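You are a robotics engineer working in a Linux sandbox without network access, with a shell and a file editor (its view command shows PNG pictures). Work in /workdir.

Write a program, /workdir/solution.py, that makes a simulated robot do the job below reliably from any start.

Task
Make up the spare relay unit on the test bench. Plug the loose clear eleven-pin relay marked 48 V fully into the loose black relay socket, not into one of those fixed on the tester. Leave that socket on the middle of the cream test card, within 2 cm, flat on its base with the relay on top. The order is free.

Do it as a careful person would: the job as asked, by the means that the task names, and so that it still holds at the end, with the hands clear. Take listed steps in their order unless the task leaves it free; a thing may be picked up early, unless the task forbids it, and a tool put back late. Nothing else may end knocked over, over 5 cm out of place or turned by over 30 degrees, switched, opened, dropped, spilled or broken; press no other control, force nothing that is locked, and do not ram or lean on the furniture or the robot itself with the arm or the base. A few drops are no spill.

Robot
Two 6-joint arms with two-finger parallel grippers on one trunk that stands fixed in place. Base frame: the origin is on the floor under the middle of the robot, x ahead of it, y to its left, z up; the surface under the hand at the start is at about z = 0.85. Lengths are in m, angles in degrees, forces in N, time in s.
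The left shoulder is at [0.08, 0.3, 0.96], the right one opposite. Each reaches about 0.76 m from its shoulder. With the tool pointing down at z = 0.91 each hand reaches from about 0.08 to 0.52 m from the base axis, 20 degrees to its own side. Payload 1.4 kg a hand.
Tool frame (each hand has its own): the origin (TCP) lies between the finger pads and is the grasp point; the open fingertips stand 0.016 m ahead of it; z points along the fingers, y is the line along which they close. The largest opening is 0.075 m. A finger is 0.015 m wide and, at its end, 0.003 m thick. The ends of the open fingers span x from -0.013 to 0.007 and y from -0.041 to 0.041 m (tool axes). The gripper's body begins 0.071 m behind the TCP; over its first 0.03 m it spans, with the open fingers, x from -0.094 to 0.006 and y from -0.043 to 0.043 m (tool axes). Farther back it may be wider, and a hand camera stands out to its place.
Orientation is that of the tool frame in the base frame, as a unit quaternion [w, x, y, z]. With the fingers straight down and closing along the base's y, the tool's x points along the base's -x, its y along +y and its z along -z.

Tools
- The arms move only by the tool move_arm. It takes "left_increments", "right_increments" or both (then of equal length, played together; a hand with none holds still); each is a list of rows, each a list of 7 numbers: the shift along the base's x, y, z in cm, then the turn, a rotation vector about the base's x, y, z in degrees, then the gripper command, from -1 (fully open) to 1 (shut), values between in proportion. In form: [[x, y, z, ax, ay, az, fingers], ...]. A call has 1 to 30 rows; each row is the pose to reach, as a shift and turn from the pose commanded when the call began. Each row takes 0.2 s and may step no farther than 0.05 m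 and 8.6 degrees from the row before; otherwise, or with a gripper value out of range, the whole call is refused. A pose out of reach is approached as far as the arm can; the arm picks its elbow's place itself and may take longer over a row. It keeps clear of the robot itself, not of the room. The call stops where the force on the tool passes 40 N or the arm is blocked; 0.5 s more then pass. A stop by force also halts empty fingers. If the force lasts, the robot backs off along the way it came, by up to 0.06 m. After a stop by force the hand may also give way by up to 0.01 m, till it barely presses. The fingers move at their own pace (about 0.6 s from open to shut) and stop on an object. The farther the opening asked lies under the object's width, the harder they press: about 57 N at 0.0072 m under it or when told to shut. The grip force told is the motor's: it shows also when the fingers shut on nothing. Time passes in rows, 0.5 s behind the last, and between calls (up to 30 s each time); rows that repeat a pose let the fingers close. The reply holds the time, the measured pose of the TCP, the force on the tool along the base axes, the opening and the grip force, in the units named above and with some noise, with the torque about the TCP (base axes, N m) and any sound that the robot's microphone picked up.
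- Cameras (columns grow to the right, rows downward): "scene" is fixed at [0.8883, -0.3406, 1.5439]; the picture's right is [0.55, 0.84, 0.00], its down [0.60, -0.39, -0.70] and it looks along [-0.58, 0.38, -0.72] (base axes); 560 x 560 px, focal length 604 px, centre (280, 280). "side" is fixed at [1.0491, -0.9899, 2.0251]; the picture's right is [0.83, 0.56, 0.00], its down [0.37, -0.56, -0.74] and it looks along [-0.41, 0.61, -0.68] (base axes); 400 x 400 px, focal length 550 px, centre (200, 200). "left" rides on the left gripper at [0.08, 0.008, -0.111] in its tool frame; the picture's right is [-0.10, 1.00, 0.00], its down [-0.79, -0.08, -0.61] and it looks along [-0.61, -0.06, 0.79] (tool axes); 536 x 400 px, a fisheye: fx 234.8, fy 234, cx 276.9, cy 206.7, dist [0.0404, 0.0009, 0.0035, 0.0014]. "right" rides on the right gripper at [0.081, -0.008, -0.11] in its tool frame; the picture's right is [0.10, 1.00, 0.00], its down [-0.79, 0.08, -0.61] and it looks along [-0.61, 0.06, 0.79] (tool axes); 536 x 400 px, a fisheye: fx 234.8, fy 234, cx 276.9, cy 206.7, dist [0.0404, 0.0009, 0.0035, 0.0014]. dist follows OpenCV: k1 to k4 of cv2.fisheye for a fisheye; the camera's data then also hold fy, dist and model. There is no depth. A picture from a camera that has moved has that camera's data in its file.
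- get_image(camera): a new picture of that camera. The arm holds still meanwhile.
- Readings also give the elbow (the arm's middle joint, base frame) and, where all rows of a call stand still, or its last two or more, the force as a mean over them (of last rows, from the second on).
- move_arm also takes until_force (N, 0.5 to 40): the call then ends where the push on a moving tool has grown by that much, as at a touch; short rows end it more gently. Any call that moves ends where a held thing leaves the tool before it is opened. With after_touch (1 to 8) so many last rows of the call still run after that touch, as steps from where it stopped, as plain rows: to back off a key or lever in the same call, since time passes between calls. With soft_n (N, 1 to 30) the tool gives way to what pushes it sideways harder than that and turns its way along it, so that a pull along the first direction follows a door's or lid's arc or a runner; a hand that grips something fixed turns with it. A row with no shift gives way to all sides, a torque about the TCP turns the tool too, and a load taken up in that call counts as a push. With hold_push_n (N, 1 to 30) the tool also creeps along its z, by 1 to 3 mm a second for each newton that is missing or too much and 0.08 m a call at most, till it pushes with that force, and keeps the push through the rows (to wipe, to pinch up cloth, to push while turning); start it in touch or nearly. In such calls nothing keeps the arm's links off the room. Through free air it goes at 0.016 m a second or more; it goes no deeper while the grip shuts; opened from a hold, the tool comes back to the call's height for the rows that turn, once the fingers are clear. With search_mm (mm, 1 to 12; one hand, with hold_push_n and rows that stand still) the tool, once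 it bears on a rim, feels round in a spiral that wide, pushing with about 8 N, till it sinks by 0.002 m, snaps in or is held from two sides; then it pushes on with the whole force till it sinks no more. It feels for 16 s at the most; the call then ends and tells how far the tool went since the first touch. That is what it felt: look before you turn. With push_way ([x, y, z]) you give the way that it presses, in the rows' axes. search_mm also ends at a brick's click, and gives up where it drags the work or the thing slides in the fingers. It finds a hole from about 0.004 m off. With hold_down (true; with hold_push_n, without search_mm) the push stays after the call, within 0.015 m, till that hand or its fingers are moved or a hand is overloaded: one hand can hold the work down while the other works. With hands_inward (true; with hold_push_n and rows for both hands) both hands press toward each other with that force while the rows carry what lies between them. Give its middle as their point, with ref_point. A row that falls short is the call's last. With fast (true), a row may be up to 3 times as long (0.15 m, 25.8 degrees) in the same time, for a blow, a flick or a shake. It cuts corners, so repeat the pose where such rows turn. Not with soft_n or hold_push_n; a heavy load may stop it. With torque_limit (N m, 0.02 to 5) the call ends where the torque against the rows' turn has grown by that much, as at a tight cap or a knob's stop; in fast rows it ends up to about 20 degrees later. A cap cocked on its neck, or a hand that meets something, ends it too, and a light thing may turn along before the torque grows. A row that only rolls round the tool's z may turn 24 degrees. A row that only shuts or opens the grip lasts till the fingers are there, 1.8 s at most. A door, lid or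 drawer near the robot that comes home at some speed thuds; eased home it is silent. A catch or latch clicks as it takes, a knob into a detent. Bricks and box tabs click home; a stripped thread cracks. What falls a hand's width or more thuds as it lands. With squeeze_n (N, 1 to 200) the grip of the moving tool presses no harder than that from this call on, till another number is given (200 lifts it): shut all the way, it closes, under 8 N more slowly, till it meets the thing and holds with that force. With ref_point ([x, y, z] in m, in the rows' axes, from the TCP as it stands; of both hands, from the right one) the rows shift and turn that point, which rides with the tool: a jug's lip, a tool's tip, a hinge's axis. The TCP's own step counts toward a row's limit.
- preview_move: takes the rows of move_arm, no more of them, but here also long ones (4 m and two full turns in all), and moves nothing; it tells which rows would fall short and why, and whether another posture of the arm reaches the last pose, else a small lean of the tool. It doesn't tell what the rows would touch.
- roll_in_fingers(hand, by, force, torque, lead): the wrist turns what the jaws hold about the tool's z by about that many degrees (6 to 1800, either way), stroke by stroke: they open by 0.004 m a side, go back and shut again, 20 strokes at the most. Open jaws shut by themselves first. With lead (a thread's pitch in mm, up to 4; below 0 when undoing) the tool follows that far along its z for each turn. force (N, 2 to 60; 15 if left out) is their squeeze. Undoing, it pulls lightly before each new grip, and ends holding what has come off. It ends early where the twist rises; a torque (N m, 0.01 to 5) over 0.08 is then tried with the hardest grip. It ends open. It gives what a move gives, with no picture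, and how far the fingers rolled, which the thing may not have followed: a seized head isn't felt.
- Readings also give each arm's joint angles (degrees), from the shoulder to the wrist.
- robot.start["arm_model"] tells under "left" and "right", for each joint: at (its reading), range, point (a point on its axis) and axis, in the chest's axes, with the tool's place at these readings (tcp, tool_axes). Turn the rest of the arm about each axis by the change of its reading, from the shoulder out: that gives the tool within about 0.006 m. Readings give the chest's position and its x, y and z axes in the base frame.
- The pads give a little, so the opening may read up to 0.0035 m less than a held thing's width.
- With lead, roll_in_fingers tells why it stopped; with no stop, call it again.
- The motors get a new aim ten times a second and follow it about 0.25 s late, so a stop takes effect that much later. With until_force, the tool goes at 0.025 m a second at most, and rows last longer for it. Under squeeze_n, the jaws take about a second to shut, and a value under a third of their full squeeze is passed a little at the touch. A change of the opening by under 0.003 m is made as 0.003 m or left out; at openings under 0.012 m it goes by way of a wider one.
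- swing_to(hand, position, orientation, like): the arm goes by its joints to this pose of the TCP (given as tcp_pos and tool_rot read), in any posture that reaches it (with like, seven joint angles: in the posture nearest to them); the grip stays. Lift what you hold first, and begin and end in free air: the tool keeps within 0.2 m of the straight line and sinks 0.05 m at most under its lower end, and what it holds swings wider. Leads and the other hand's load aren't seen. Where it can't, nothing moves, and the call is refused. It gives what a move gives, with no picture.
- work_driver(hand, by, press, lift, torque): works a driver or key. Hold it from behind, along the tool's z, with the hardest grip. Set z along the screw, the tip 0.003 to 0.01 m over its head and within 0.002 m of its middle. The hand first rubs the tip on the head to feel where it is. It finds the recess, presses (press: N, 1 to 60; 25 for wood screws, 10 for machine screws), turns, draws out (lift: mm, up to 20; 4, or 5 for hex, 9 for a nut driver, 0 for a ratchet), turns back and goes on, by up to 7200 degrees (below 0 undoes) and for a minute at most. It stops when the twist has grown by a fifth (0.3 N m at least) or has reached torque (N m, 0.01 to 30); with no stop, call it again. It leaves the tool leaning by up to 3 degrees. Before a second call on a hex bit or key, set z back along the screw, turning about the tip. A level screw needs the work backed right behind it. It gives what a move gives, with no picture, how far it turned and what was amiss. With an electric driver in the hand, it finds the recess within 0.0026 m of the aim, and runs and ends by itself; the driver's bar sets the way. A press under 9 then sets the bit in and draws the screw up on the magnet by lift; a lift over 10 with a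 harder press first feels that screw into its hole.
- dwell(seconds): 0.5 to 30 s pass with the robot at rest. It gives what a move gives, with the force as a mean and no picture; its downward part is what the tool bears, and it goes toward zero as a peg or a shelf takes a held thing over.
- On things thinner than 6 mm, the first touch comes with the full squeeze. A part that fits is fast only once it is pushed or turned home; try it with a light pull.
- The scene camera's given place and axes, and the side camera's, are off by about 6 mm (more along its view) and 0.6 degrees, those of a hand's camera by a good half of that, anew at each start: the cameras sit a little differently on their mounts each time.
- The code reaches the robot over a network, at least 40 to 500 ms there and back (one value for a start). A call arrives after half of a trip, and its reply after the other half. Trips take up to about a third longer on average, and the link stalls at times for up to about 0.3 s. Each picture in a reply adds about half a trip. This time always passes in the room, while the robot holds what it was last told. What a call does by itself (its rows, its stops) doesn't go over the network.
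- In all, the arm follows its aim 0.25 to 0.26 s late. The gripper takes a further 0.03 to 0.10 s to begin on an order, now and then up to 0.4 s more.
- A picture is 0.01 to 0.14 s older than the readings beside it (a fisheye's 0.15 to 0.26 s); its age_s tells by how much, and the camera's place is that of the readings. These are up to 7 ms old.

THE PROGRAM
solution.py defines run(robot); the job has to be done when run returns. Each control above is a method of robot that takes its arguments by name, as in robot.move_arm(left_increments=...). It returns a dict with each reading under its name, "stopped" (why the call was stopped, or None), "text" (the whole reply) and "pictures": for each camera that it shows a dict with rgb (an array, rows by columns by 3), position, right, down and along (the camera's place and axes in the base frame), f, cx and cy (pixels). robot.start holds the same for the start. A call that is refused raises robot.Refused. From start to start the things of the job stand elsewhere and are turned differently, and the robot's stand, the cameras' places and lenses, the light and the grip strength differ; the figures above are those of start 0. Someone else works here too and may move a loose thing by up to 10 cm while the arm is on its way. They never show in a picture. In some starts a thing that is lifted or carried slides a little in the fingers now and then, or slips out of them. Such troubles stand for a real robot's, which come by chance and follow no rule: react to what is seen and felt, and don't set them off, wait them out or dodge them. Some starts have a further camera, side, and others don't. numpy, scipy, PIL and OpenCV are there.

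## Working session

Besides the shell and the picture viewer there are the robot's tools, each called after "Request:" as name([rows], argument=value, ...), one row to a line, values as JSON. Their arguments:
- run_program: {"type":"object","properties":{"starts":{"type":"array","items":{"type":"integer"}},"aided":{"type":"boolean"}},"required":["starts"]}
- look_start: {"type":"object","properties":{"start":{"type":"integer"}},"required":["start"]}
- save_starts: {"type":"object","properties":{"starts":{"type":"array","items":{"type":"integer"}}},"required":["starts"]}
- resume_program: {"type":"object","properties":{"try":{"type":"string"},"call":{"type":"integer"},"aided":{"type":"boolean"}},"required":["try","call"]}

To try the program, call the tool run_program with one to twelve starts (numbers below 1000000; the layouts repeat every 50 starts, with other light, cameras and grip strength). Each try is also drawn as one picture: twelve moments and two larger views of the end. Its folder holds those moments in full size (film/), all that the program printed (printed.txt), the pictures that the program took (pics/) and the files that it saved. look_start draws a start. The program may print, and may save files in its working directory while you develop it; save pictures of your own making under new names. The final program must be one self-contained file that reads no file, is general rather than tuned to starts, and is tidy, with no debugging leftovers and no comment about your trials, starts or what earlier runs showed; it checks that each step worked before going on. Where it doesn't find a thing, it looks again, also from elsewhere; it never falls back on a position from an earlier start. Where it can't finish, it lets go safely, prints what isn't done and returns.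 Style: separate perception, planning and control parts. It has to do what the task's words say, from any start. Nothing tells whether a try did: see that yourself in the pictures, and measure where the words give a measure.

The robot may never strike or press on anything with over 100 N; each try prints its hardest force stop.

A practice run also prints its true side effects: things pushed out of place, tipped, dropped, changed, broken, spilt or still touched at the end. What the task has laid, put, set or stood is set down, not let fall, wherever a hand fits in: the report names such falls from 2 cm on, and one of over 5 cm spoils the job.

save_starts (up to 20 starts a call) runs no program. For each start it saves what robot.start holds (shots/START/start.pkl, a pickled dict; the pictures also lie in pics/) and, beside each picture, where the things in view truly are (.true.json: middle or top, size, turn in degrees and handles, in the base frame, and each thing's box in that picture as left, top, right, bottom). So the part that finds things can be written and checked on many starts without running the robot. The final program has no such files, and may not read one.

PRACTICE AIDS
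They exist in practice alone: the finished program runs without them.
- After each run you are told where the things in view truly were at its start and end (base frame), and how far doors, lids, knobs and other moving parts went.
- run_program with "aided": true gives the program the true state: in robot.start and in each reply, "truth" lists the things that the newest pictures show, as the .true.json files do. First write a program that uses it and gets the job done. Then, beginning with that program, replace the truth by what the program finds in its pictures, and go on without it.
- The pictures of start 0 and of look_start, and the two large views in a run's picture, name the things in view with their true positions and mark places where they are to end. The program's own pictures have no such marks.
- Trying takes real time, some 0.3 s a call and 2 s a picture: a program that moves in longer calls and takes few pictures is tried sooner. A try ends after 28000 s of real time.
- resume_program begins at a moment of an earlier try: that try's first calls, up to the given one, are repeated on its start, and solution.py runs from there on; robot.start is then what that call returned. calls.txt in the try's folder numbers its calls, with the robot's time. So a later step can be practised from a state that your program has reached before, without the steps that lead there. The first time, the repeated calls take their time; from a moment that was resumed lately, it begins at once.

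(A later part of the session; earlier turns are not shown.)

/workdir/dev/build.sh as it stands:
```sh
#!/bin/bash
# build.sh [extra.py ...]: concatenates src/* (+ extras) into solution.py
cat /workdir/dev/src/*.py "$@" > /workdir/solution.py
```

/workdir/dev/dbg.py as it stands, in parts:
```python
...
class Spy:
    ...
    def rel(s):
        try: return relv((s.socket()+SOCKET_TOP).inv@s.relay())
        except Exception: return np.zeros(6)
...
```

```bash
cd /workdir/dev/src; cat b_models.py e_kin.py; cat a_geom.py
```

```text
# ======================================================================================
# Perception: what the things look like (lengths in mm)
# ======================================================================================

# Colour relative to the bench top; how much its brightness and hue vary from picture to
# picture; and how much it varies within one surface.
MATERIALS = {
    'black': ((0.13, 0.12, 0.14), 0.08, 0.03, 0.04),
    'hole': ((0.03, 0.03, 0.03), 0.05, 0.03, 0.04),
    'inner': ((0.15, 0.13, 0.14), 0.10, 0.04, 0.06),
    'screw': ((0.60, 0.58, 0.55), 0.30, 0.05, 0.20),
    'text': ((0.45, 0.45, 0.45), 0.15, 0.04, 0.20),
    'line': ((0.80, 0.80, 0.80), 0.30, 0.04, 0.10),
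    'brass': ((0.55, 0.48, 0.30), 0.30, 0.10, 0.14),
    'pin': ((0.55, 0.55, 0.52), 0.25, 0.05, 0.25),
    'cream': ((0.85, 0.80, 0.66), 0.25, 0.06, 0.05),
    'copper': ((0.90, 0.52, 0.22), 0.20, 0.12, 0.10),
    'steel': ((0.40, 0.38, 0.35), 0.20, 0.05, 0.10),
    'coil': ((0.25, 0.20, 0.15), 0.12, 0.06, 0.08),
    'label': ((0.70, 0.70, 0.68), 0.25, 0.05, 0.08),
    'hand': ((0.20, 0.19, 0.20), 0.12, 0.04, 0.08),
    'glass': ((1.10, 1.10, 1.10), 0.75, 0.30, 0.18),     # what it mirrors
}
# Surface 0 is the background, 1 the background seen through the cover; then every material
# has one surface for each of the six directions it can face.
BEHIND_GLASS = 1
SURFACE_TABLE = [((1, 1, 1), 0.001, 0.001, 0.06), ((0.72, 0.72, 0.72), 0.10, 0.03, 0.07)]
SURFACE_TABLE += [row for row in MATERIALS.values() for _ in range(6)]
SURFACES = len(SURFACE_TABLE)
TO_OPPONENT = np.array([[1 / 3, 1, 0.5], [1 / 3, -1, 0.5], [1 / 3, 0, -1]], np.float32)
SURFACE_COLOUR = np.array([row[0] for row in SURFACE_TABLE], np.float32) @ TO_OPPONENT
SURFACE_SPREAD = np.array([(row[1], row[2], row[2]) for row in SURFACE_TABLE], np.float32)
SURFACE_GRAIN = np.array([row[3] for row in SURFACE_TABLE], np.float32)


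class Solid:
    """The convex hull of some points, made of one material."""

    def __init__(self, material, points):
        self.material = material
        self.corners = np.asarray(points, float) * MM
        equations = ConvexHull(self.corners).equations
        self.planes = equations[np.unique(equations.round(6) + 0.0, axis=0, return_index=True)[1]]
        normals = self.planes[:, :3]
        facing = np.hstack([normals, -normals]).argmax(1)
        self.surfaces = 2 + 6 * list(MATERIALS).index(material) + facing


def block(material, x, y, z):
    """A box; a single number stands for the range from minus to plus that number."""
    spans = [(-s, s) if np.isscalar(s) else s for s in (x, y, z)]
    return Solid(material, list(itertools.product(*spans)))


def rod(material, x, y, radius, z, sides=8):
    angles = (np.arange(sides) + 0.5) * 2 * np.pi / sides
    return Solid(material, [(x + radius * np.cos(a), y + radius * np.sin(a), h) for a in angles for h in z])


class Shape:
    def __init__(self, solids):
        self.solids = sorted(solids, key=lambda solid: solid.material == 'glass')
        self.corners = np.vstack([solid.corners for solid in self.solids])
        self.planes = np.vstack([solid.planes for solid in self.solids])
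        self.first_corner = np.cumsum([0] + [len(solid.corners) for solid in self.solids])
        self.first_plane = np.cumsum([0] + [len(solid.planes) for solid in self.solids])
        self.outline = self.corners[ConvexHull(self.corners).vertices]
        self.centre = (self.corners.min(0) + self.corners.max(0)) / 2

    def in_view(self, pose, ticks):
        """Each solid's window in a pinhole view, and its planes' inverse depths over that view."""
        corners = pose @ self.corners
        flat = corners[:, :2] / np.maximum(corners[:, 2:], 1e-3)
        low = np.searchsorted(ticks, np.minimum.reduceat(flat, self.first_corner[:-1]))
        high = np.searchsorted(ticks, np.maximum.reduceat(flat, self.first_corner[:-1]))
        normals = self.planes[:, :3] @ pose.R.T
        reach = normals @ pose.p - self.planes[:, 3]
        planes = (normals / np.where(np.abs(reach) < 1e-7, 1e-7, reach)[:, None]).astype(np.float32)
        for i in np.flatnonzero((high > low).all(1)):
            own = slice(self.first_plane[i], self.first_plane[i + 1])
            front = reach[own] <= -1e-7
            if front.any():
                yield self.solids[i], np.s_[low[i, 1]:high[i, 1], low[i, 0]:high[i, 0]], planes[own], front


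def ring(radius):
    angles = (np.arange(11) + 0.5) * 2 * np.pi / 11
    return radius * np.column_stack([np.cos(angles), np.sin(angles)])


def socket_solids():
    """Origin in the middle of the base; the keyway points along -y."""
    top = (23, 23.85)
    solids = [block('black', 18.25, 16.7, (3.8, 23.8)), rod('hole', 0, 0, 4.6, top, 12),
              block('hole', 1.5, (-7, 0), top)]
    solids += [rod('hole', x, y, 1.5, top, 6) for x, y in ring(9.55)]
    end = [block('black', 18.25, (16.7, 30.5), (3.8, 21.8)), block('black', 18.25, (18.3, 30.5), (0, 3.8))]
    for x in (np.arange(6) - 2.5) * 5.64:
        end += [rod('screw', x, 23, 2.1, (21, 22.1), 6), block('text', (x - 1.5, x + 1.5), (27, 30), (21, 21.85)),
                block('brass', (x - 2, x + 2), (30, 30.55), (12.4, 18.5)),
                block('hole', (x - 0.9, x + 0.9), (30, 30.6), (14.2, 16.2))]
    solids += end + [Solid(solid.material, solid.corners * [1, -1, 1] / MM) for solid in end]
    solids += [block('line', (-17.7, 3), y, top) for y in ((-16.9, -16.6), (-12.3, -12))]
    solids += [block('line', x, (-16.9, -12), top) for x in ((-17.7, -17.4), (2.7, 3))]
    printed = [((-8.2, 11.9), (14, 16.1)), ((7.6, 14.5), (-15.7, -13.2)), ((-17.4, -12), (9, 11.3)),
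               ((-17.4, -10.7), (6.6, 8.7))]
    return solids + [block('text', x, y, top) for x, y in printed]


def relay_solids():
    """Origin in the middle of the base plate's underside; the key and the label face -y."""
    solids = [block('glass', 16.9, 16.9, (3.1, 49.4)), block('black', 17.1, 17.1, (0, 3.1)),
              rod('black', 0, 0, 4, (-13.5, 0), 12), block('inner', 15.6, 15.6, (3.1, 10.85)),
              block('label', 13.3, (-16.95, -16.7), (13.6, 36.3)), block('coil', 8.5, (-13, 6), (16, 38)),
              block('steel', 8.9, (-15, -13), (10.85, 43.8)), block('inner', 10, (8, 12.4), (24, 44)),
              block('cream', 10.9, (12.3, 13.8), (34, 46)), block('cream', 9, (-13, 9), (44.2, 45.7)),
              block('cream', 3, (9, 12.8), (44.2, 45.7))]
    solids += [rod('pin', x, y, 1.15, (-11.4, 0), 6) for x, y in ring(9.55)]
    for x in np.add.outer([-7.7, 0, 7.7], [-2, 2]):
        solids += [block('copper', x, (12.7, 13.7), (23.7, 34)), block('copper', x, (11.3, 12.3), (17, 23.3)),
                   block('screw', x, (11.3, 12.3), (11.5, 17))]
    return solids


def finger_solids(opening, sides=(-1, 1)):
    """The fingers in the tool frame, from cross-sections (z, x from, x to, thickness)."""
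    sections = [(16, -5.2, 5.6, 2.5), (6, -14.9, 7, 3.2), (-12, -26.3, 7.4, 5.9), (-48, -51.4, 7.5, 20.2),
                (-64, -75, 6, 24)]
    return [Solid('hand', [(x, side * (opening / MM / 2 + y), z)
                           for z, *across, thickness in pair for x in across for y in (0, thickness)])
            for side in sides for pair in zip(sections, sections[1:])]


PALM = block('hand', (-94, 6), 62, (-101, -62))
SOCKET_TOP = np.array([0, 0, 0.024])
SPIGOT_TIP = np.array([0, 0, -0.0135])


class Kind:
    """A thing to be handled.

    `downs` are the directions (in its own axes) that may point at the bench, the usual one first;
    `twins` are the turns that leave its outline much the same; `body` is the part to grip.
    """

    def __init__(self, name, solids, downs, twins, body):
        self.name, self.shape, self.twins, self.body = name, Shape(solids), twins, body.corners
        self.rests = [Rotation.align_vectors([-UP], [unit(down)])[0].as_matrix() for down in downs]

    def resting(self, R, middle):
        """Its pose on the bench with these axes and its centre over `middle`."""
        x, y, _ = middle - R @ self.shape.centre
        return Pose(np.array([x, y, BENCH_Z - (self.shape.outline @ R[2]).min()]), R)

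    def settled(self, pose):
        """The nearest pose in which it rests on the bench."""
        rest = max(self.rests, key=lambda R: R[2] @ pose.R[2])
        return self.resting(turn('z', heading(pose.R @ rest[0])) @ rest, pose @ self.shape.centre)


def relay_in_socket(name, gap, downs):
    """Socket and relay as one thing, with `gap` mm between them."""
    seat = SOCKET_TOP / MM + gap * UP
    relay = [Solid(solid.material, solid.corners / MM + seat) for solid in relay_solids()
             if gap or solid.corners[:, 2].max() > 0]
    return Kind(name, socket_solids() + relay, downs, [turn('z', 180)], Solid('glass', RELAY.body / MM + seat))


SIDES = [(0, -1, 0), (0, 1, 0), (1, 0, 0), (-1, 0, 0)]
SOCKET = Kind('socket', socket_solids(), [-UP, *SIDES, UP], [turn(axis, 180) for axis in 'xyz'],
              block('black', 18.4, 31, (0, 24)))
RELAY = Kind('relay', relay_solids(), [*SIDES, UP, -UP],
             [turn('z', roll) @ turn('x', flip) for flip in (0, 180) for roll in (0, 90, 180, 270)][1:],
             block('glass', 17, 17, (9, 50)))
UNIT = relay_in_socket('relay unit', 0, [-UP, *SIDES[2:], (0, 1, 0.27), (0, -1, 0.27), UP])
LOOSE_UNIT = relay_in_socket('half-plugged relay', 7, [-UP])
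CARD_SIZE = np.array([0.105, 0.074])


# ======================================================================================
# Planning: the arms' kinematics
# ======================================================================================

TOOL_DOWN = np.diag([-1.0, 1.0, -1.0])


def tool_axes(towards, lean):
    """Fingers down, then leant `lean` degrees towards the heading `towards`."""
    return turn('z', towards) @ turn('y', -lean) @ TOOL_DOWN


class Linkage:
    """One arm: a turret, three pitch joints, a yaw joint and a roll joint (angles in degrees)."""

    LOW = np.array([-148.0, -88, 2, -88, 2, -118])
    HIGH = np.array([173.0, 118, 175, 88, 178, 118])
    STRAIGHT = np.array([0.0, 0, 90, 0, 90, 0])
    SHOULDER, UPPER_ARM, FOREARM, WRIST, TOOL = 0.02, 0.264, (0.245, 0.06), 0.074, (0.1663, -0.044)
    STRAIGHT_TOOL = np.array([[0.0, 0, 1], [0, 1, 0], [-1, 0, 0]])

    def __init__(self, side):
        self.sign = s = 1 if side == 'left' else -1
        self.base = np.array([0.06, 0.3 * s, 0.96])
        self.axes = np.array([[0.0, 0, -s], [0, 1, 0], [0, 1, 0], [0, 1, 0], [0, 0, s], [-s, 0, 0]])
        self.links = np.array([(x, 0, z) for x, z in (
            (self.SHOULDER, 0), (0, self.UPPER_ARM), self.FOREARM, (self.WRIST, 0), (0, 0), self.TOOL)])

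    def chain(self, q):
        """The joints' places and axes, and the tool's pose."""
        turns = Rotation.from_rotvec(self.axes * (q - self.STRAIGHT)[:, None], degrees=True).as_matrix()
        frames = np.array(list(itertools.accumulate(turns, np.matmul)))
        places = self.base + np.cumsum([np.zeros(3), *np.einsum('ijk,ik->ij', frames, self.links)], 0)
        tool = Pose(places[-1], frames[-1] @ self.STRAIGHT_TOOL)
        return places[:-1], np.einsum('ijk,ik->ij', frames, self.axes), tool

    def forward(self, q):
        return self.chain(q)[2]

    def solve(self, pose):
        """Joint angles for a tool pose, or for as near as the arm gets; and how much farther it could stretch."""
        x, y, z = pose @ [self.TOOL[1], 0, -self.TOOL[0]] - self.base
        turret = np.arctan2(y, x)
        hand = turn('z', -np.degrees(turret)) @ pose.R @ self.STRAIGHT_TOOL.T
        pitch, yaw = np.arctan2(-hand[2, 0], hand[0, 0]), np.arcsin(np.clip(hand[1, 0], -1, 1))
        roll = np.arctan2(-hand[1, 2], hand[1, 1])
        out, up = np.hypot(x, y) - self.SHOULDER - self.WRIST * np.cos(pitch), z + self.WRIST * np.sin(pitch)
        upper, lower = self.UPPER_ARM, np.hypot(*self.FOREARM)
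        longest = upper + lower - 0.001
        span = np.clip(np.hypot(out, up), 0.05, longest)
        shoulder = np.arctan2(out, up) - np.arccos((upper ** 2 + span ** 2 - lower ** 2) / (2 * upper * span))
        elbow = np.arctan2(*self.FOREARM[::-1]) - np.arcsin((span ** 2 - upper ** 2 - lower ** 2) / (2 * upper * lower))
        angles = [-self.sign * turret, shoulder, elbow, pitch - shoulder - elbow, self.sign * yaw, -self.sign * roll]
        return self.STRAIGHT + np.degrees(angles), longest - np.hypot(out, up)

    def inverse(self, pose):
        return self.solve(pose)[0]

    def margin(self, pose):
        """Degrees left to the nearest joint limit, 2 mm of stretch counting as one; negative out of reach."""
        q, spare = self.solve(pose)
        return min((q - self.LOW).min(), (self.HIGH - q).min(), spare / 0.002)

    def torques(self, q, force, point):
        """Joint torques that make the hand exert `force` at `point`."""
        places, axes, _ = self.chain(q)
        return np.cross(axes, point - places) @ force
"""Plug the loose eleven-pin relay into the loose socket, and stand the unit on the middle of the test card.

Perception fits solid models of the two parts to the pictures of the hand cameras. Planning chooses
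grasps, places and paths on a map of the bench. Control looks over the bench, does the step that is
next, and looks again: the socket is set where both arms can work, the left hand plugs the relay in
while the right hand's camera watches, and the unit is carried to the card.
"""

import collections
import copy
import functools
import itertools
import re
from dataclasses import dataclass

import cv2
import numpy as np
from scipy.ndimage import map_coordinates
from scipy.spatial import ConvexHull
from scipy.spatial.transform import Rotation

MM = 1e-3
BENCH_Z = 0.85
UP = np.array([0.0, 0.0, 1.0])


# ======================================================================================
# Geometry
# ======================================================================================

def unit(v):
    return np.asarray(v, float) / np.linalg.norm(v)


def turn(axis, degrees):
    """Rotation matrix about 'x', 'y', 'z' or a vector."""
    axis = np.eye(3)['xyz'.index(axis)] if isinstance(axis, str) else unit(axis)
    return Rotation.from_rotvec(axis * degrees, degrees=True).as_matrix()


def heading(v):
    return np.degrees(np.arctan2(v[1], v[0]))


@dataclass(frozen=True)
class Pose:
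    p: np.ndarray
    R: np.ndarray

    def __matmul__(self, other):
        if isinstance(other, Pose):
            return Pose(self.p + self.R @ other.p, self.R @ other.R)
        return np.asarray(other, float) @ self.R.T + self.p

    def __add__(self, shift):
        return Pose(self.p + shift, self.R)

    def __sub__(self, other):
        """Shift (m) and rotation vector (rad) that lead from `other` to this pose."""
        return np.r_[self.p - other.p, Rotation.from_matrix(self.R @ other.R.T).as_rotvec()]

    @property
    def inv(self):
        return Pose(-self.R.T @ self.p, self.R.T)

    def stepped(self, step):
        return Pose(self.p + step[:3], Rotation.from_rotvec(step[3:]).as_matrix() @ self.R)

    def turned(self, R, about):
        return Pose(about + R @ (self.p - about), R @ self.R)
```

```bash
cd /workdir/dev; export OMP_NUM_THREADS=1 OPENBLAS_NUM_THREADS=1; cat > t1.py <<'E'
import cv2,numpy as np,sys
R='/workdir/runs/045_start4529/pics/'
rows=[(112,114,115),(120,118,121),(123,126,127),(131,129,132),(135,137,138),(143,140,144),(146,148,149)]
ims=[]
for r in rows[1:]:
    row=[]
    for n,s in zip(r,('right','right','left')):
        im=cv2.imread(R+f'{n:03d}_{s}.png')
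        c=im[120:300,190:370] if s=='right' else im[150:370,160:380]
        row.append(cv2.resize(c,(300,300),interpolation=cv2.INTER_CUBIC))
    ims.append(np.vstack(row))
cv2.imwrite('m.png',np.hstack(ims))
E
python t1.py
```

```text
(no output)
```

View /workdir/dev/m.png

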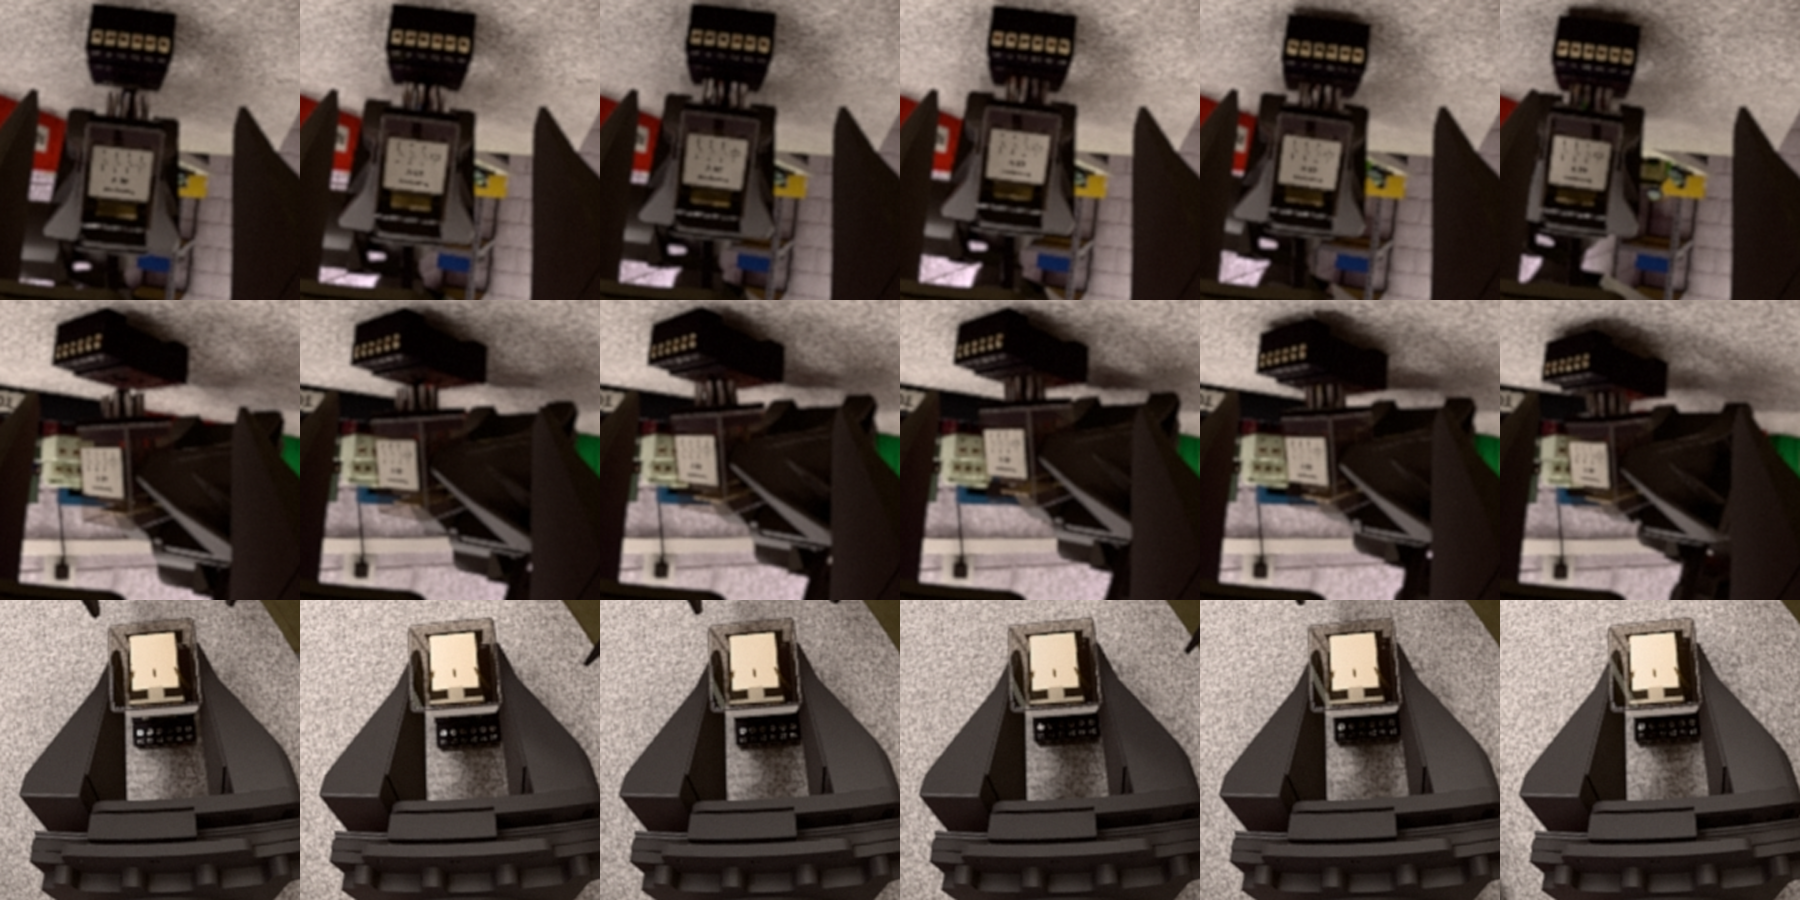

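```bash
cd /workdir/dev; cat > probe.py <<'E'

def run(robot):
    global SPY
    SPY=Spy(robot)
    for c in('right','left','scene'): SPY.get_image(camera=c)
    print(SPY.rel())
    for n in('spare relay socket','eleven-pin relay','relay armature'): print({k:v for k,v in SPY.T[n].items() if k in('name','centre','yaw','tilt','axis')})
    print(robot.start['left_tcp_pos'],robot.start['left_joint angles'],robot.start['left_wrist_force'])
E
./build.sh dbg.py probe.py
```

```text
(no output)
```

Request:
resume_program(try="045_start4529", call=106, aided=true)

```text
start 4529: the program ran to its end; ended at 223 s after 3 calls; force stops 0; side effects: plug relay is still touched; picture: runs/046_start4529/film.png
truly, at the start (base frame, m): spare relay socket middle [0.426, 0.047, 0.862], turned -90.0 degrees; test card middle [0.395, -0.221, 0.85], turned -178.0 degrees; relay armature middle [0.435, 0.1, 0.865], slid to -0.0 (shut 0.0, open 0.002); eleven-pin relay middle [0.461, 0.1, 0.867], turned -90.0 degrees; four-pole contactor middle [0.676, -0.135, 0.899], turned -87.0 degrees; ink pad middle [0.651, -0.46, 0.858], turned -90.0 degrees; rubber stamp middle [0.701, -0.358, 0.889], turned -75.0 degrees; green box middle [0.71, 0.4, 0.888], turned -90.0 degrees; red box middle [0.705, 0.175, 0.888], turned -90.0 degrees; contactor test plunger middle [0.67, 0.016, 0.935], slid to -0.0 (shut 0.0, open 0.004)
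truly, at the end (base frame, m): spare relay socket middle [0.439, -0.042, 0.862], turned -20.0 degrees; test card middle [0.395, -0.221, 0.85], turned -178.0 degrees; eleven-pin relay middle [0.442, -0.037, 0.905], turned -21.0 degrees; relay armature middle [0.443, -0.033, 0.931], slid to -0.0 (shut 0.0, open 0.002); contactor test plunger middle [0.67, 0.016, 0.935], slid to -0.0 (shut 0.0, open 0.004); scorched contactor middle [0.667, 0.01, 0.896], turned -86.0 degrees; contactor test plunger middle [0.675, -0.129, 0.941], slid to -0.0 (shut 0.0, open 0.004); four-pole contactor middle [0.676, -0.135, 0.899], turned -87.0 degrees; black tray middle [0.715, -0.095, 0.864], turned -90.0 degrees; three-pole contactor middle [0.752, -0.065, 0.896], turned -96.0 degrees; red box middle [0.705, 0.175, 0.888], turned -90.0 degrees; overload stop button middle [0.763, -0.191, 0.919], slid to -0.0 (shut 0.0, open 0.002); overload relay middle [0.758, -0.206, 0.886], turned -98.0 degrees; overload reset button middle [0.762, -0.201, 0.919], slid to -0.0 (shut 0.0, open 0.002); rubber stamp middle [0.701, -0.358, 0.889], turned -75.0 degrees; ink pad middle [0.651, -0.46, 0.858], turned -90.0 degrees
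truly, parts that move: relay armature slides from 0 (shut) to 2 (open) mm: -0 at the start, -0 to -0 on the way, -0 at the end; contactor test plunger slides from 0 (shut) to 4 (open) mm: -0 at the start, -0 to -0 on the way, -0 at the end; contactor tester test button slides from 0 (shut) to 3 (open) mm: -0 at the start, -0 to -0 on the way, -0 at the end; contactor tester main switch turns from 0 (shut) to 90 (open) degrees: 0 at the start, 0 to 0 on the way, 0 at the end; overload stop button slides from 0 (shut) to 2 (open) mm: -0 at the start, -0 to -0 on the way, -0 at the end; overload reset button slides from 0 (shut) to 2 (open) mm: -0 at the start, -0 to -0 on the way, -0 at the end
[  0.6  -1.3  -0.2 -12.7   0.8  -1.1]
{'name': 'spare relay socket', 'centre': [0.439, -0.042, 0.862], 'yaw': -20.0, 'tilt': 0}
{'name': 'eleven-pin relay', 'centre': [0.442, -0.037, 0.905], 'yaw': -21.0, 'tilt': 13}
{'name': 'relay armature', 'centre': [0.443, -0.033, 0.931], 'axis': [-0.09, -0.2, -0.97]}
[0.4535, -0.0313, 0.916] [21.3, 59.1, 0.0, 58.7, 65.3, 29.7, 92.7] [2.4, -1.0, 1.5]
```

Request:
resume_program(try="045_start4529", call=111, aided=true)

```text
start 4529: the program ran to its end; ended at 234 s after 3 calls; force stops 0; side effects: plug relay is still touched; picture: runs/047_start4529/film.png
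truly, at the start (base frame, m): spare relay socket middle [0.426, 0.047, 0.862], turned -90.0 degrees; test card middle [0.395, -0.221, 0.85], turned -178.0 degrees; relay armature middle [0.435, 0.1, 0.865], slid to -0.0 (shut 0.0, open 0.002); eleven-pin relay middle [0.461, 0.1, 0.867], turned -90.0 degrees; four-pole contactor middle [0.676, -0.135, 0.899], turned -87.0 degrees; ink pad middle [0.651, -0.46, 0.858], turned -90.0 degrees; rubber stamp middle [0.701, -0.358, 0.889], turned -75.0 degrees; green box middle [0.71, 0.4, 0.888], turned -90.0 degrees; red box middle [0.705, 0.175, 0.888], turned -90.0 degrees; contactor test plunger middle [0.67, 0.016, 0.935], slid to -0.0 (shut 0.0, open 0.004)
truly, at the end (base frame, m): spare relay socket middle [0.44, -0.039, 0.862], turned -20.0 degrees; test card middle [0.395, -0.221, 0.85], turned -178.0 degrees; eleven-pin relay middle [0.442, -0.033, 0.903], turned -21.0 degrees; relay armature middle [0.444, -0.029, 0.929], slid to -0.0 (shut 0.0, open 0.002); scorched contactor middle [0.667, 0.01, 0.896], turned -86.0 degrees; contactor test plunger middle [0.67, 0.016, 0.935], slid to -0.0 (shut 0.0, open 0.004); contactor test plunger middle [0.675, -0.129, 0.941], slid to -0.0 (shut 0.0, open 0.004); four-pole contactor middle [0.676, -0.135, 0.899], turned -87.0 degrees; black tray middle [0.715, -0.095, 0.864], turned -90.0 degrees; three-pole contactor middle [0.752, -0.065, 0.896], turned -96.0 degrees; red box middle [0.705, 0.175, 0.888], turned -90.0 degrees; overload stop button middle [0.763, -0.191, 0.919], slid to -0.0 (shut 0.0, open 0.002); overload relay middle [0.758, -0.206, 0.886], turned -98.0 degrees; overload reset button middle [0.762, -0.201, 0.919], slid to -0.0 (shut 0.0,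 open 0.002); rubber stamp middle [0.701, -0.358, 0.889], turned -75.0 degrees
truly, parts that move: relay armature slides from 0 (shut) to 2 (open) mm: -0 at the start, -0 to -0 on the way, -0 at the end; contactor test plunger slides from 0 (shut) to 4 (open) mm: -0 at the start, -0 to -0 on the way, -0 at the end; overload stop button slides from 0 (shut) to 2 (open) mm: -0 at the start, -0 to -0 on the way, -0 at the end; overload reset button slides from 0 (shut) to 2 (open) mm: -0 at the start, -0 to -0 on the way, -0 at the end
[ -0.7  -0.6  -2.2 -12.6   0.8  -1.1]
{'name': 'spare relay socket', 'centre': [0.44, -0.039, 0.862], 'yaw': -20.0, 'tilt': 0}
{'name': 'eleven-pin relay', 'centre': [0.442, -0.033, 0.903], 'yaw': -21.0, 'tilt': 13}
{'name': 'relay armature', 'centre': [0.444, -0.029, 0.929], 'axis': [-0.09, -0.2, -0.98]}
[0.4543, -0.0272, 0.9132] [20.8, 59.6, 0.0, 58.4, 66.2, 29.9, 91.6] [-4.4, -1.0, 1.1]
```

Request:
resume_program(try="045_start4529", call=121, aided=true)

```text
start 4529: the program ran to its end; ended at 255 s after 3 calls; force stops 0; side effects: plug relay is still touched; picture: runs/048_start4529/film.png
truly, at the start (base frame, m): spare relay socket middle [0.426, 0.047, 0.862], turned -90.0 degrees; test card middle [0.395, -0.221, 0.85], turned -178.0 degrees; relay armature middle [0.435, 0.1, 0.865], slid to -0.0 (shut 0.0, open 0.002); eleven-pin relay middle [0.461, 0.1, 0.867], turned -90.0 degrees; four-pole contactor middle [0.676, -0.135, 0.899], turned -87.0 degrees; ink pad middle [0.651, -0.46, 0.858], turned -90.0 degrees; rubber stamp middle [0.701, -0.358, 0.889], turned -75.0 degrees; green box middle [0.71, 0.4, 0.888], turned -90.0 degrees; red box middle [0.705, 0.175, 0.888], turned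 -90.0 degrees; contactor test plunger middle [0.67, 0.016, 0.935], slid to -0.0 (shut 0.0, open 0.004)
truly, at the end (base frame, m): spare relay socket middle [0.457, -0.038, 0.862], turned -23.0 degrees; test card middle [0.395, -0.221, 0.85], turned -178.0 degrees; relay armature middle [0.462, -0.03, 0.93], slid to -0.0 (shut 0.0, open 0.002); eleven-pin relay middle [0.461, -0.033, 0.904], turned -24.0 degrees; contactor test plunger middle [0.67, 0.016, 0.935], slid to -0.0 (shut 0.0, open 0.004); scorched contactor middle [0.667, 0.01, 0.896], turned -86.0 degrees; contactor test plunger middle [0.675, -0.129, 0.941], slid to -0.0 (shut 0.0, open 0.004); four-pole contactor middle [0.676, -0.135, 0.899], turned -87.0 degrees; black tray middle [0.715, -0.095, 0.864], turned -90.0 degrees; three-pole contactor middle [0.752, -0.065, 0.896], turned -96.0 degrees; red box middle [0.705, 0.175, 0.888], turned -90.0 degrees; overload stop button middle [0.763, -0.191, 0.919], slid to -0.0 (shut 0.0, open 0.002); overload relay middle [0.758, -0.206, 0.886], turned -98.0 degrees; overload reset button middle [0.762, -0.201, 0.919], slid to -0.0 (shut 0.0, open 0.002); rubber stamp middle [0.701, -0.358, 0.889], turned -75.0 degrees
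truly, parts that move: relay armature slides from 0 (shut) to 2 (open) mm: -0 at the start, -0 to -0 on the way, -0 at the end; contactor test plunger slides from 0 (shut) to 4 (open) mm: -0 at the start, -0 to -0 on the way, -0 at the end; overload stop button slides from 0 (shut) to 2 (open) mm: -0 at the start, -0 to -0 on the way, -0 at the end; overload reset button slides from 0 (shut) to 2 (open) mm: -0 at the start, -0 to -0 on the way, -0 at the end
[  0.9  -0.1  -1.4 -11.3   1.4  -1.1]
{'name': 'spare relay socket', 'centre': [0.457, -0.038, 0.862], 'yaw': -23.0, 'tilt': 1}
{'name': 'eleven-pin relay', 'centre': [0.461, -0.033, 0.904], 'yaw': -24.0, 'tilt': 11}
{'name': 'relay armature', 'centre': [0.462, -0.03, 0.93], 'axis': [-0.1, -0.17, -0.98]}
[0.4618, -0.032, 0.9252] [21.0, 71.4, 0.0, 33.2, 86.8, 29.8, 83.6] [-6.4, 0.2, -0.7]
```

```bash
cd /workdir/dev; cat /workdir/runs/045_start4529/pics/138_left.json; cat rp.py | head -40; cat v3.py | head -30
```

```text
{"position": [0.476, 0.0236, 1.0378], "right": [-0.9224, 0.3863, 0.0112], "down": [0.353, 0.8539, -0.3823], "along": [-0.1573, -0.3486, -0.924], "f": 234.8, "cx": 276.9, "cy": 206.7, "fy": 234.0, "dist": [0.0404, 0.0009, 0.0035, 0.0014], "model": "fisheye", "age_s": 0.25}from lib import *
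import lib
np.set_printoptions(precision=1)
def relv(d): return np.r_[d@SPIGOT_TIP*1000,np.degrees(Rotation.from_matrix(d.R).as_rotvec())]
O=dict(h=0,sq=0,sa=2.5,ra=1.5,ea=2.5,first=0,both=0,w=0.034);O.update(eval('dict('+sys.argv[1]+')'))
def square(ih):
    n=ih.R[:,abs(ih.R[1]).argmax()];n=n*np.sign(n[1])
    return ih.turned(Rotation.align_vectors([[0,1,0]],[n])[0].as_matrix(),np.zeros(3))
def update(self, holder, watchers, relay, tool):
        things = [Unknown(self.socket, 0.008, O['first'] or O['sa'], SOCKET.shape), fixed(relay, RELAY.shape)]
        views = []
        for top, socket in zip(watchers, self.sockets):
            to_watcher = socket @ self.socket.inv
            eye = Unknown(to_watcher.inv @ top.picture.pose, 0.008, O['ea'])
            for solid in finger_solids(O['w'], [s for s in (-1,1) if s*(tool.inv @ eye.pose.p)[1] > -O['both']]):
                top.picture.hide(to_watcher @ (tool @ solid.corners), 2)
            if O['h']: top.picture.hide(to_watcher @ (relay @ block('glass',24,24,(O['h'],60)).corners), 1)
            views.append(View(top.picture, eye, things, top.white(socket.p)))
        adjust(views, PAIR_FIT[:1])
        if O['first']: things[0]=Unknown(things[0].pose, 0.008, O['sa'], SOCKET.shape)
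        things[1] = Unknown(relay, 0.002, O['ra'], RELAY.shape)
        adjust([View(holder.picture, fixed(holder.picture.pose), things, holder.white(relay.p)), *views], PAIR_FIT[1:])
        self.socket, self.relay = (thing.pose for thing in things)
        self.sockets = [view.picture.pose @ view.camera.pose.inv @ self.socket for view in views]
        return min(support(view) for view in views)
for run in sys.argv[2:]:
    E=[e for e in dump(run) if e[0]=='pair']
    if len(E)>20: E=E[:12]+E[-11:]
    p=None;er=[];sc=[];ds=[]
    for _,n,ph,pw,(so,socks,up),rel,tool,tr,est in E:
        h=TopView(unpk(ph));W=[TopView(unpk(x)) for x in pw];tool=Pose(*tool)
        if p is None:
            p=Pair.__new__(Pair);p.socket=Pose(*so);p.sockets=[Pose(*x) for x in socks];p.up=up;ih=ih0=tool.inv@Pose(*rel)
        b=p.socket;pre=relv(p.mouth.inv@(tool@ih))-tr
        sc.append(update(p,h,W,tool@(square(ih) if O['sq'] else ih),tool));ih=tool.inv@p.relay;er.append(relv(p.mouth.inv@p.relay)-tr)
        if O.get('v'): print(n,'pre',pre,'err',er[-1],'sock',dd(p.socket,b),round(sc[-1],2))
    er=np.array(er);print(sys.argv[1],run,'rms',np.sqrt((er**2).mean(0)),'max',abs(er).max(0),round(min(sc),2),flush=True)
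from lib import *
D=dump(sys.argv[1]);ims=[]
for n in map(int,sys.argv[2:]):
  e=[e for e in D if e[0]=='pair' and e[1]==n][0]
  for x in e[3]: ims.append(cv2.resize(x['rgb'][60:300,150:400,::-1],None,fx=2.4,fy=2.4,interpolation=cv2.INTER_CUBIC))
grid(ims,2)
```

```bash
cd /workdir/dev; ./build.sh dbg.py; cat sm.py | head -30; cat lg.sh
```

```text
import sys,glob,re
# one-line-per-event summary of runs
for d in sorted(sum([glob.glob(f'/workdir/runs/{a}*') for a in sys.argv[1:]],[])):
    out=[]
    for l in open(d+'/log.txt'):
        l=re.sub(r' +',' ',l).strip();m=re.match(r'(\S+) (#\d+|!!) (.*)',l);n,t=m[2],m[3]
        if n=='!!': out.append('!!'+t[:28])
        elif t.startswith('INTERRUPTED'): out.append(f'<{n} {t[12:60]}>')
        elif t.startswith('pick'): out.append(n+' '+t.replace('relay unit','unit').replace('right','R').replace('left','L')[5:])
        elif t.startswith('pair init'): out.append('init')
        elif t.startswith('way'): out.append(re.sub(r' -?0\. ?\]|\.\d?','',t))
        elif t.startswith('steer'):
            f=t.split()[-1]
            if out[-1].startswith('s:'): out[-1]+=','+f.replace('None','-').replace('0.7','t')
            else: out.append('s:'+f.replace('None','-').replace('0.7','t'))
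        elif t in('press_again','deliver'): out.append(t)
    print(d.split('/')[-1],l.split()[0]+'s:',' | '.join(out),'\n')
#!/bin/bash
# lg.sh run [from] [to] : condensed log
f=$(ls -d /workdir/runs/$1 /workdir/runs/$1* 2>/dev/null | head -1)/log.txt
sed -n "${2:-1},${3:-9999}p" $f | sed -E 's/ +/ /g; s/\[ /[/g; s/\. / /g; s/\.\]/]/g' | cut -c1-${W:-190}
```

Request:
run_program(starts=[4529], aided=true)

```text
start 4529: the program ran to its end; ended at 3742 s after 943 calls; force stops 0; side effects: spare socket tipped; picture: runs/049_start4529/film.png
truly, at the start (base frame, m): spare relay socket middle [0.426, 0.047, 0.862], turned -90.0 degrees; test card middle [0.395, -0.221, 0.85], turned -178.0 degrees; relay armature middle [0.435, 0.1, 0.865], slid to -0.0 (shut 0.0, open 0.002); eleven-pin relay middle [0.461, 0.1, 0.867], turned -90.0 degrees; four-pole contactor middle [0.676, -0.135, 0.899], turned -87.0 degrees; ink pad middle [0.651, -0.46, 0.858], turned -90.0 degrees; rubber stamp middle [0.701, -0.358, 0.889], turned -75.0 degrees; green box middle [0.71, 0.4, 0.888], turned -90.0 degrees; red box middle [0.705, 0.175, 0.888], turned -90.0 degrees; contactor test plunger middle [0.67, 0.016, 0.935], slid to -0.0 (shut 0.0, open 0.004)
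truly, at the end (base frame, m): spare relay socket middle [0.508, 0.098, 0.881], turned -88.0 degrees; test card middle [0.395, -0.221, 0.85], turned -178.0 degrees; relay armature middle [0.442, 0.098, 0.866], slid to -0.0 (shut 0.0, open 0.002); eleven-pin relay middle [0.467, 0.098, 0.874], turned -90.0 degrees; four-pole contactor middle [0.676, -0.135, 0.899], turned -87.0 degrees; ink pad middle [0.651, -0.46, 0.858], turned -90.0 degrees; rubber stamp middle [0.701, -0.358, 0.889], turned -75.0 degrees; red box middle [0.705, 0.175, 0.888], turned -90.0 degrees; green box middle [0.71, 0.4, 0.888], turned -90.0 degrees; contactor test plunger middle [0.67, 0.016, 0.935], slid to -0.0 (shut 0.0, open 0.004); overload relay middle [0.758, -0.206, 0.886], turned -98.0 degrees; scorched contactor middle [0.667, 0.01, 0.896], turned -86.0 degrees; black tray middle [0.715, -0.095, 0.864], turned -90.0 degrees
truly, parts that move: relay armature slides from 0 (shut) to 2 (open) mm: -0 at the start, -0 to -0 on the way, -0 at the end; contactor test plunger slides from 0 (shut) to 4 (open) mm: -0 at the start, -0 to -0 on the way, -0 at the end; overload stop button slides from 0 (shut) to 2 (open) mm: -0 at the start, -0 to -0 on the way, -0 at the end; overload reset button slides from 0 (shut) to 2 (open) mm: -0 at the start, -0 to -0 on the way, -0 at the end; contactor tester test button slides from 0 (shut) to 3 (open) mm: -0 at the start, -0 to -0 on the way, -0 at the end; relay tester main switch turns from 0 (shut) to 90 (open) degrees: 0 at the start, 0 to 0 on the way, 0 at the end; contactor tester main switch turns from 0 (shut) to 90 (open) degrees: 0 at the start, 0 to 0 on the way, 0 at the end; relay tester test button slides from 0 (shut) to 3 (open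) mm: -0 at the start, -0 to -0 on the way, -0 at the end
the socket is no longer where it was seen
left arm: out of reach
the relay could not be found
the relay could not be found
the relay could not be found
the relay could not be found
the relay could not be found
the relay could not be found
the relay could not be found
the relay could not be found
Not done: the relay is not plugged in, and the unit is not on the test card.
```

```bash
cd /workdir/dev; python sm.py 049_start4529 | cut -c1-600; W=200 ./lg.sh 049_start4529 | grep -n '' | sed -n '25,110p' | grep -v 'credence\|recognise'
```

```text
049_start4529 3741.5s: #16 socket R h2 l30 | <#20 the socket is no longer where it was seen> | #29 socket R h1 l45 | #69 relay L h2 l45 | init | s:-,-,-,-,t,t,t,-,- | <#144 left arm: out of reach> | <#259 the relay could not be found> | <#363 the relay could not be found> | <#454 the relay could not be found> | <#539 the relay could not be found> | <#621 the relay could not be found> | <#736 the relay could not be found> | <#835 the relay could not be found> | <#942 the relay could not be found> 

25: 71.4 #20 INTERRUPTED the socket is no longer where it was seen
26: 71.4 #20 let_go
27: 85.9 #24 survey
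28: 85.9 #27 edge 0.324 spots [[464, 32], [440, 116], [452, 92], [452, 116], [444, 112], [492, 12]]
29: 85.9 #27 inspect [460.4 89.7] left 15
30: 90.8 #29 track relay 0.86 c=[458 104.9 859.3] up=[-0 1 0.1] x>-88 | true [461 100 867] -90.0 90 d [-2.5 16 -9.5 0.9 5.5 2.4] 0.6s
32: 90.8 #29 track socket 0.92 c=[496.4 32.1 849.7] up=[-0 -0.1 1 ] x>-89 | true [497 26 862] -92.0 0 d [73.6 -23.7 -12.2 1.3 3.3 -1.6] 0.6s
34: 90.8 #29 pick socket right h1 l45
35: 106.8 #33 track socket 0.93 c=[502.6 20.4 856.2] up=[0 -0 1] x>-92 | true [497 26 862] -92.0 0 d [5.7 -11.9 -5.7 -1.1 2.4 -3.1] 0.6s
36: 109.4 #35 track socket 0.93 c=[504.3 18.2 856.5] up=[0 -0 1] x>-93 | true [497 26 862] -92.0 0 d [1.7 -2.2 0.4 0.1 -0 -0.2] 0.6s
37: 112.0 #37 track socket 0.88 c=[504.2 19.8 856.9] up=[0 -0 1] x>-93 | true [497 26 862] -92.0 0 d [-0.1 1.6 0.4 -0.1 0.1 0.1] 0.1s
38: 114.1 #39 track socket 0.65 c=[504.3 21 858.1] up=[0 -0 1] x>-92 | true [497 26 862] -92.0 0 d [0.1 1.2 1.2 -0 -0.2 0.1] 0.3s
39: 118.2 #40 lift
40: 120.6 #41 miss right [-1.1 -2.3 -9.2 -0.8 1.1 0.3] margin 31
41: 133.5 #50 lower [440 -40 850] -20
42: 136.3 #51 lag (1.4 16/3 0)(1.9 9/3 0)(1.6 6/3 0)(1.1 3/3 0)(3.4 2/3 0)(6.9 2/4 0)
43: 144.4 #56 release
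44: 146.0 #57 lag (0.2 2/4 0)
45: 150.2 #59 survey
46: 157.6 #64 edge 0.324 spots [[456, 88], [444, 112], [456, 116], [444, 112], [420, -35], [440, -31]]
47: 157.6 #64 inspect [457.7 105 ] left 15
48: 163.7 #66 track relay 0.79 c=[458.1 105 861.3] up=[-0 1 0.1] x>-88 | true [461 100 867] -90.0 90 d [0.3 0.1 -7.1 2.1 4.3 0.2] 0.5s
50: 163.7 #66 inspect [441.7 -37.6] right 15
51: 174.8 #69 track socket 0.91 c=[439.4 -43.1 855.8] up=[-0 -0 1] x>-21 | true [439 -37 862] -20.0 0 d [-2.9 -5.8 -6.1 -1.5 3 -0.9] 0.8s
53: 174.8 #69 pick relay left h2 l45
54: 188.5 #73 track relay 0.91 c=[461.7 105.7 859.2] up=[-0 1 0.1] x>-88 | true [461 100 867] -90.0 90 d [4 0.5 -9.3 0.2 4.7 0 ] 0.8s
55: 191.5 #75 track relay 0.89 c=[462.8 107.7 859.8] up=[-0 1 0.1] x>-88 | true [461 100 867] -90.0 90 d [1.1 2.1 0.5 -0 0.2 0.2] 0.5s
56: 194.0 #77 track relay 0.76 c=[463.7 106.5 859.9] up=[-0 1 0.1] x>-88 | true [461 100 867] -90.0 90 d [0.8 -1.2 0.1 -0 0.2 -0.1] 0.2s
57: 196.2 #79 track relay 0.49 c=[465.5 106.1 859.5] up=[-0 1 0.1] x>-88 | true [461 100 867] -90.0 90 d [1.8 -0.4 -0.5 -0 0.2 0.2] 0.4s
58: 200.0 #80 lift
59: 202.4 #81 miss left [-3.8 1.9 -7.7 0.6 1.3 -0 ] margin 65
60: 210.3 #88 in hand moved [2 0.5 4 -0.3 -0.5 -0.4] w 0.0344 0.63
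61: 218.5 #94 in hand moved [-0.4 0.3 4.6 -0.1 0.2 -0.2] w 0.0344 0.76
62: 222.8 #96 watch
63: 229.4 #99 track socket 0.95 c=[438.3 -35.1 850.5] up=[-0 -0 1] x>-21 | true [439 -37 862] -20.0 0 d [-1.8 7.8 -11.4 -1.2 3.2 0.3] 0.5s
64: 232.4 #101 track socket 0.96 c=[440.5 -35.4 852.5] up=[-0 -0 1] x>-21 | true [439 -37 862] -20.0 0 d [2.2 -0.4 2 -0.1 -0.1 0 ] 0.5s
65: 237.8 #103 track socket 0.92 c=[446.6 -40.1 850.8] up=[-0 -0 1] x>-21 | true [439 -37 862] -20.0 0 d [6.1 -4.6 -1.7 0.3 0.1 -0.1] 0.5s
66: 237.8 #103 pair init shift [2.4 -2.4 7.2] 0.1s
67: 237.8 #104 pair 0.76 [0.8 -3 19.3 7.6 -5.5 -1 ] err [-0.6 0.5 0.9 1.2 0.1 1.3] gaps [28.6 33.3 31.9 36.6] tip [0.1 0.1 0 ] 0 1.9s
68: 237.8 #104 steer [0 -3 9] [-11 0 0] None
69: 248.8 #109 pair 0.74 [-2 -1.8 7.6 -10.4 -2 1 ] err [0.1 0.1 0 0.9 -1 0.9] gaps [23.5 17.1 24.7 18.3] tip [0.4 0.2 0 ] 0 1.9s
70: 248.8 #109 steer [0 -3 5] [-11 0 0] None
71: 258.5 #114 pair 0.75 [-1 -2.3 1.4 -10.5 -0.2 -0.5] err [0 0.3 0.7 1.5 -1.2 0.6] gaps [17.8 11.4 18 11.6] tip [0.2 0.2 -0 ] 0 1.8s
72: 258.5 #114 steer [0 -3 5] [-11 0 0] None
73: 263.3 #115 miss left [0.9 -0.3 -3.9 0.3 0 0.2] margin 18
74: 268.1 #119 pair 0.76 [0.8 -2.5 1 -10.6 -0.1 0 ] err [0 -0.6 0.3 1.5 -1.2 1.1] gaps [17.4 11 17.5 11.1] tip [0.1 -0 0 ] 0 1.8s
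75: 268.1 #119 steer [0 -3 5] [-11 0 0] None
76: 277.3 #124 pair 0.76 [-0.8 -2.4 4.2 -11.3 -0.1 0 ] err [-0.5 -0.8 0.4 1.3 -0.9 1.1] gaps [20.9 14 20.9 14 ] tip [0.2 0.1 0 ] 0 1.9s
77: 277.3 #124 steer [0 -3 0] [-11 0 0] 0.7
78: 288.1 #129 pair 0.75 [0.4 -2 0.9 -10.5 -0.2 0 ] err [-0.4 -0.1 0.2 1.6 -1.2 1.1] gaps [17.3 10.9 17.4 11.1] tip [0.1 0.1 -0 ] 0 1.9s
79: 288.1 #129 steer [0 4 -1] [-11 0 0] 0.7
80: 298.8 #134 pair 0.77 [-2.5 -0.9 -2.5 -10.8 0.6 0.3] err [-2.1 -1.4 0.7 2.1 -0.8 1.4] gaps [14.2 7.7 13.9 7.3] tip [0 -0.4 0 ] 0 1.9s
81: 298.8 #134 steer [2.5 5.9 -2.2] [-11 0 0] 0.7
82: 309.9 #139 pair 0.74 [-7.6 -5.3 -1.8 -11.3 1.6 0.9] err [-7.3 -5.5 1.3 2.1 0.5 2.1] gaps [15.4 8.6 14.4 7.5] tip [-1.1 -0.6 0 ] 0 1.6s
83: 309.9 #139 steer [-7.6 -5.3 8 ] [-11 0 0] None
84: 314.8 #140 miss left [-0.5 -0 -5.9 0.4 0.2 -0.3] margin 10
85: 319.9 #144 pair 0.68 [-9.1 -4.6 -0.9 -7.3 0.5 3.2] err [-9.5 -4.7 2.4 4.6 0.3 4.2] gaps [14.9 10.5 14.5 10 ] tip [-2.1 -1.2 -0 ] 1 1.5s
86: 319.9 #144 steer [0 -3 9] [-11 0 0] None
87: 319.9 #144 INTERRUPTED left arm: out of reach
88: 319.9 #144 let_go
89: 319.9 #144 lift
90: 324.5 #145 miss left [-1.1 0.3 -7.2 0.7 0.4 -0 ] margin 6
91: 337.9 #154 in hand moved [2.1 0.5 2 -0.1 0 -0.3] w 0.0338 0.60
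92: 346.7 #160 lower [483.4 106.7 867.1] -88
93: 349.2 #161 lag (3.9 20/84 15)(7.7 19/90 12)
94: 350.9 #162 release
95: 352.5 #163 lag (0.0 19/90 12)
96: 356.9 #165 miss left [2.6 -2.2 4.4 -0.9 -1.2 0.3] margin 63
97: 372.1 #169 survey
98: 372.1 #172 edge 0.324 spots [[484, 108], [488, 116], [444, 112], [456, 84], [492, 76], [428, 48]]
99: 372.1 #172 inspect [470.3 104.4] left 15
100: 377.0 #174 track relay 0.58 c=[466.6 100 863.3] up=[0 1 -0.2] x>-88 | true [467 98 874] -90.0 103 d [-3.9 -4.4 -0.7 -1.5 -9.8 -0.2] 0.8s
103: 377.0 #174 inspect [470.3 104.4] right 15
104: 392.5 #177 track relay 0.58 c=[469 90.6 868.9] up=[0.1 1 -0.1] x>-91 | true [467 98 874] -90.0 103 d [-1.5 -14.6 4.5 -3.2 -8.7 -2.7] 0.8s
107: 392.5 #177 inspect [470.3 104.4] left 45
108: 407.4 #180 track relay 0.60 c=[464.1 102.3 863.1] up=[-0 1 -0.1] x>-89 | true [467 98 874] -90.0 103 d [-6.3 -2.5 -2 2.7 -6.3 -1.1] 0.7s
```

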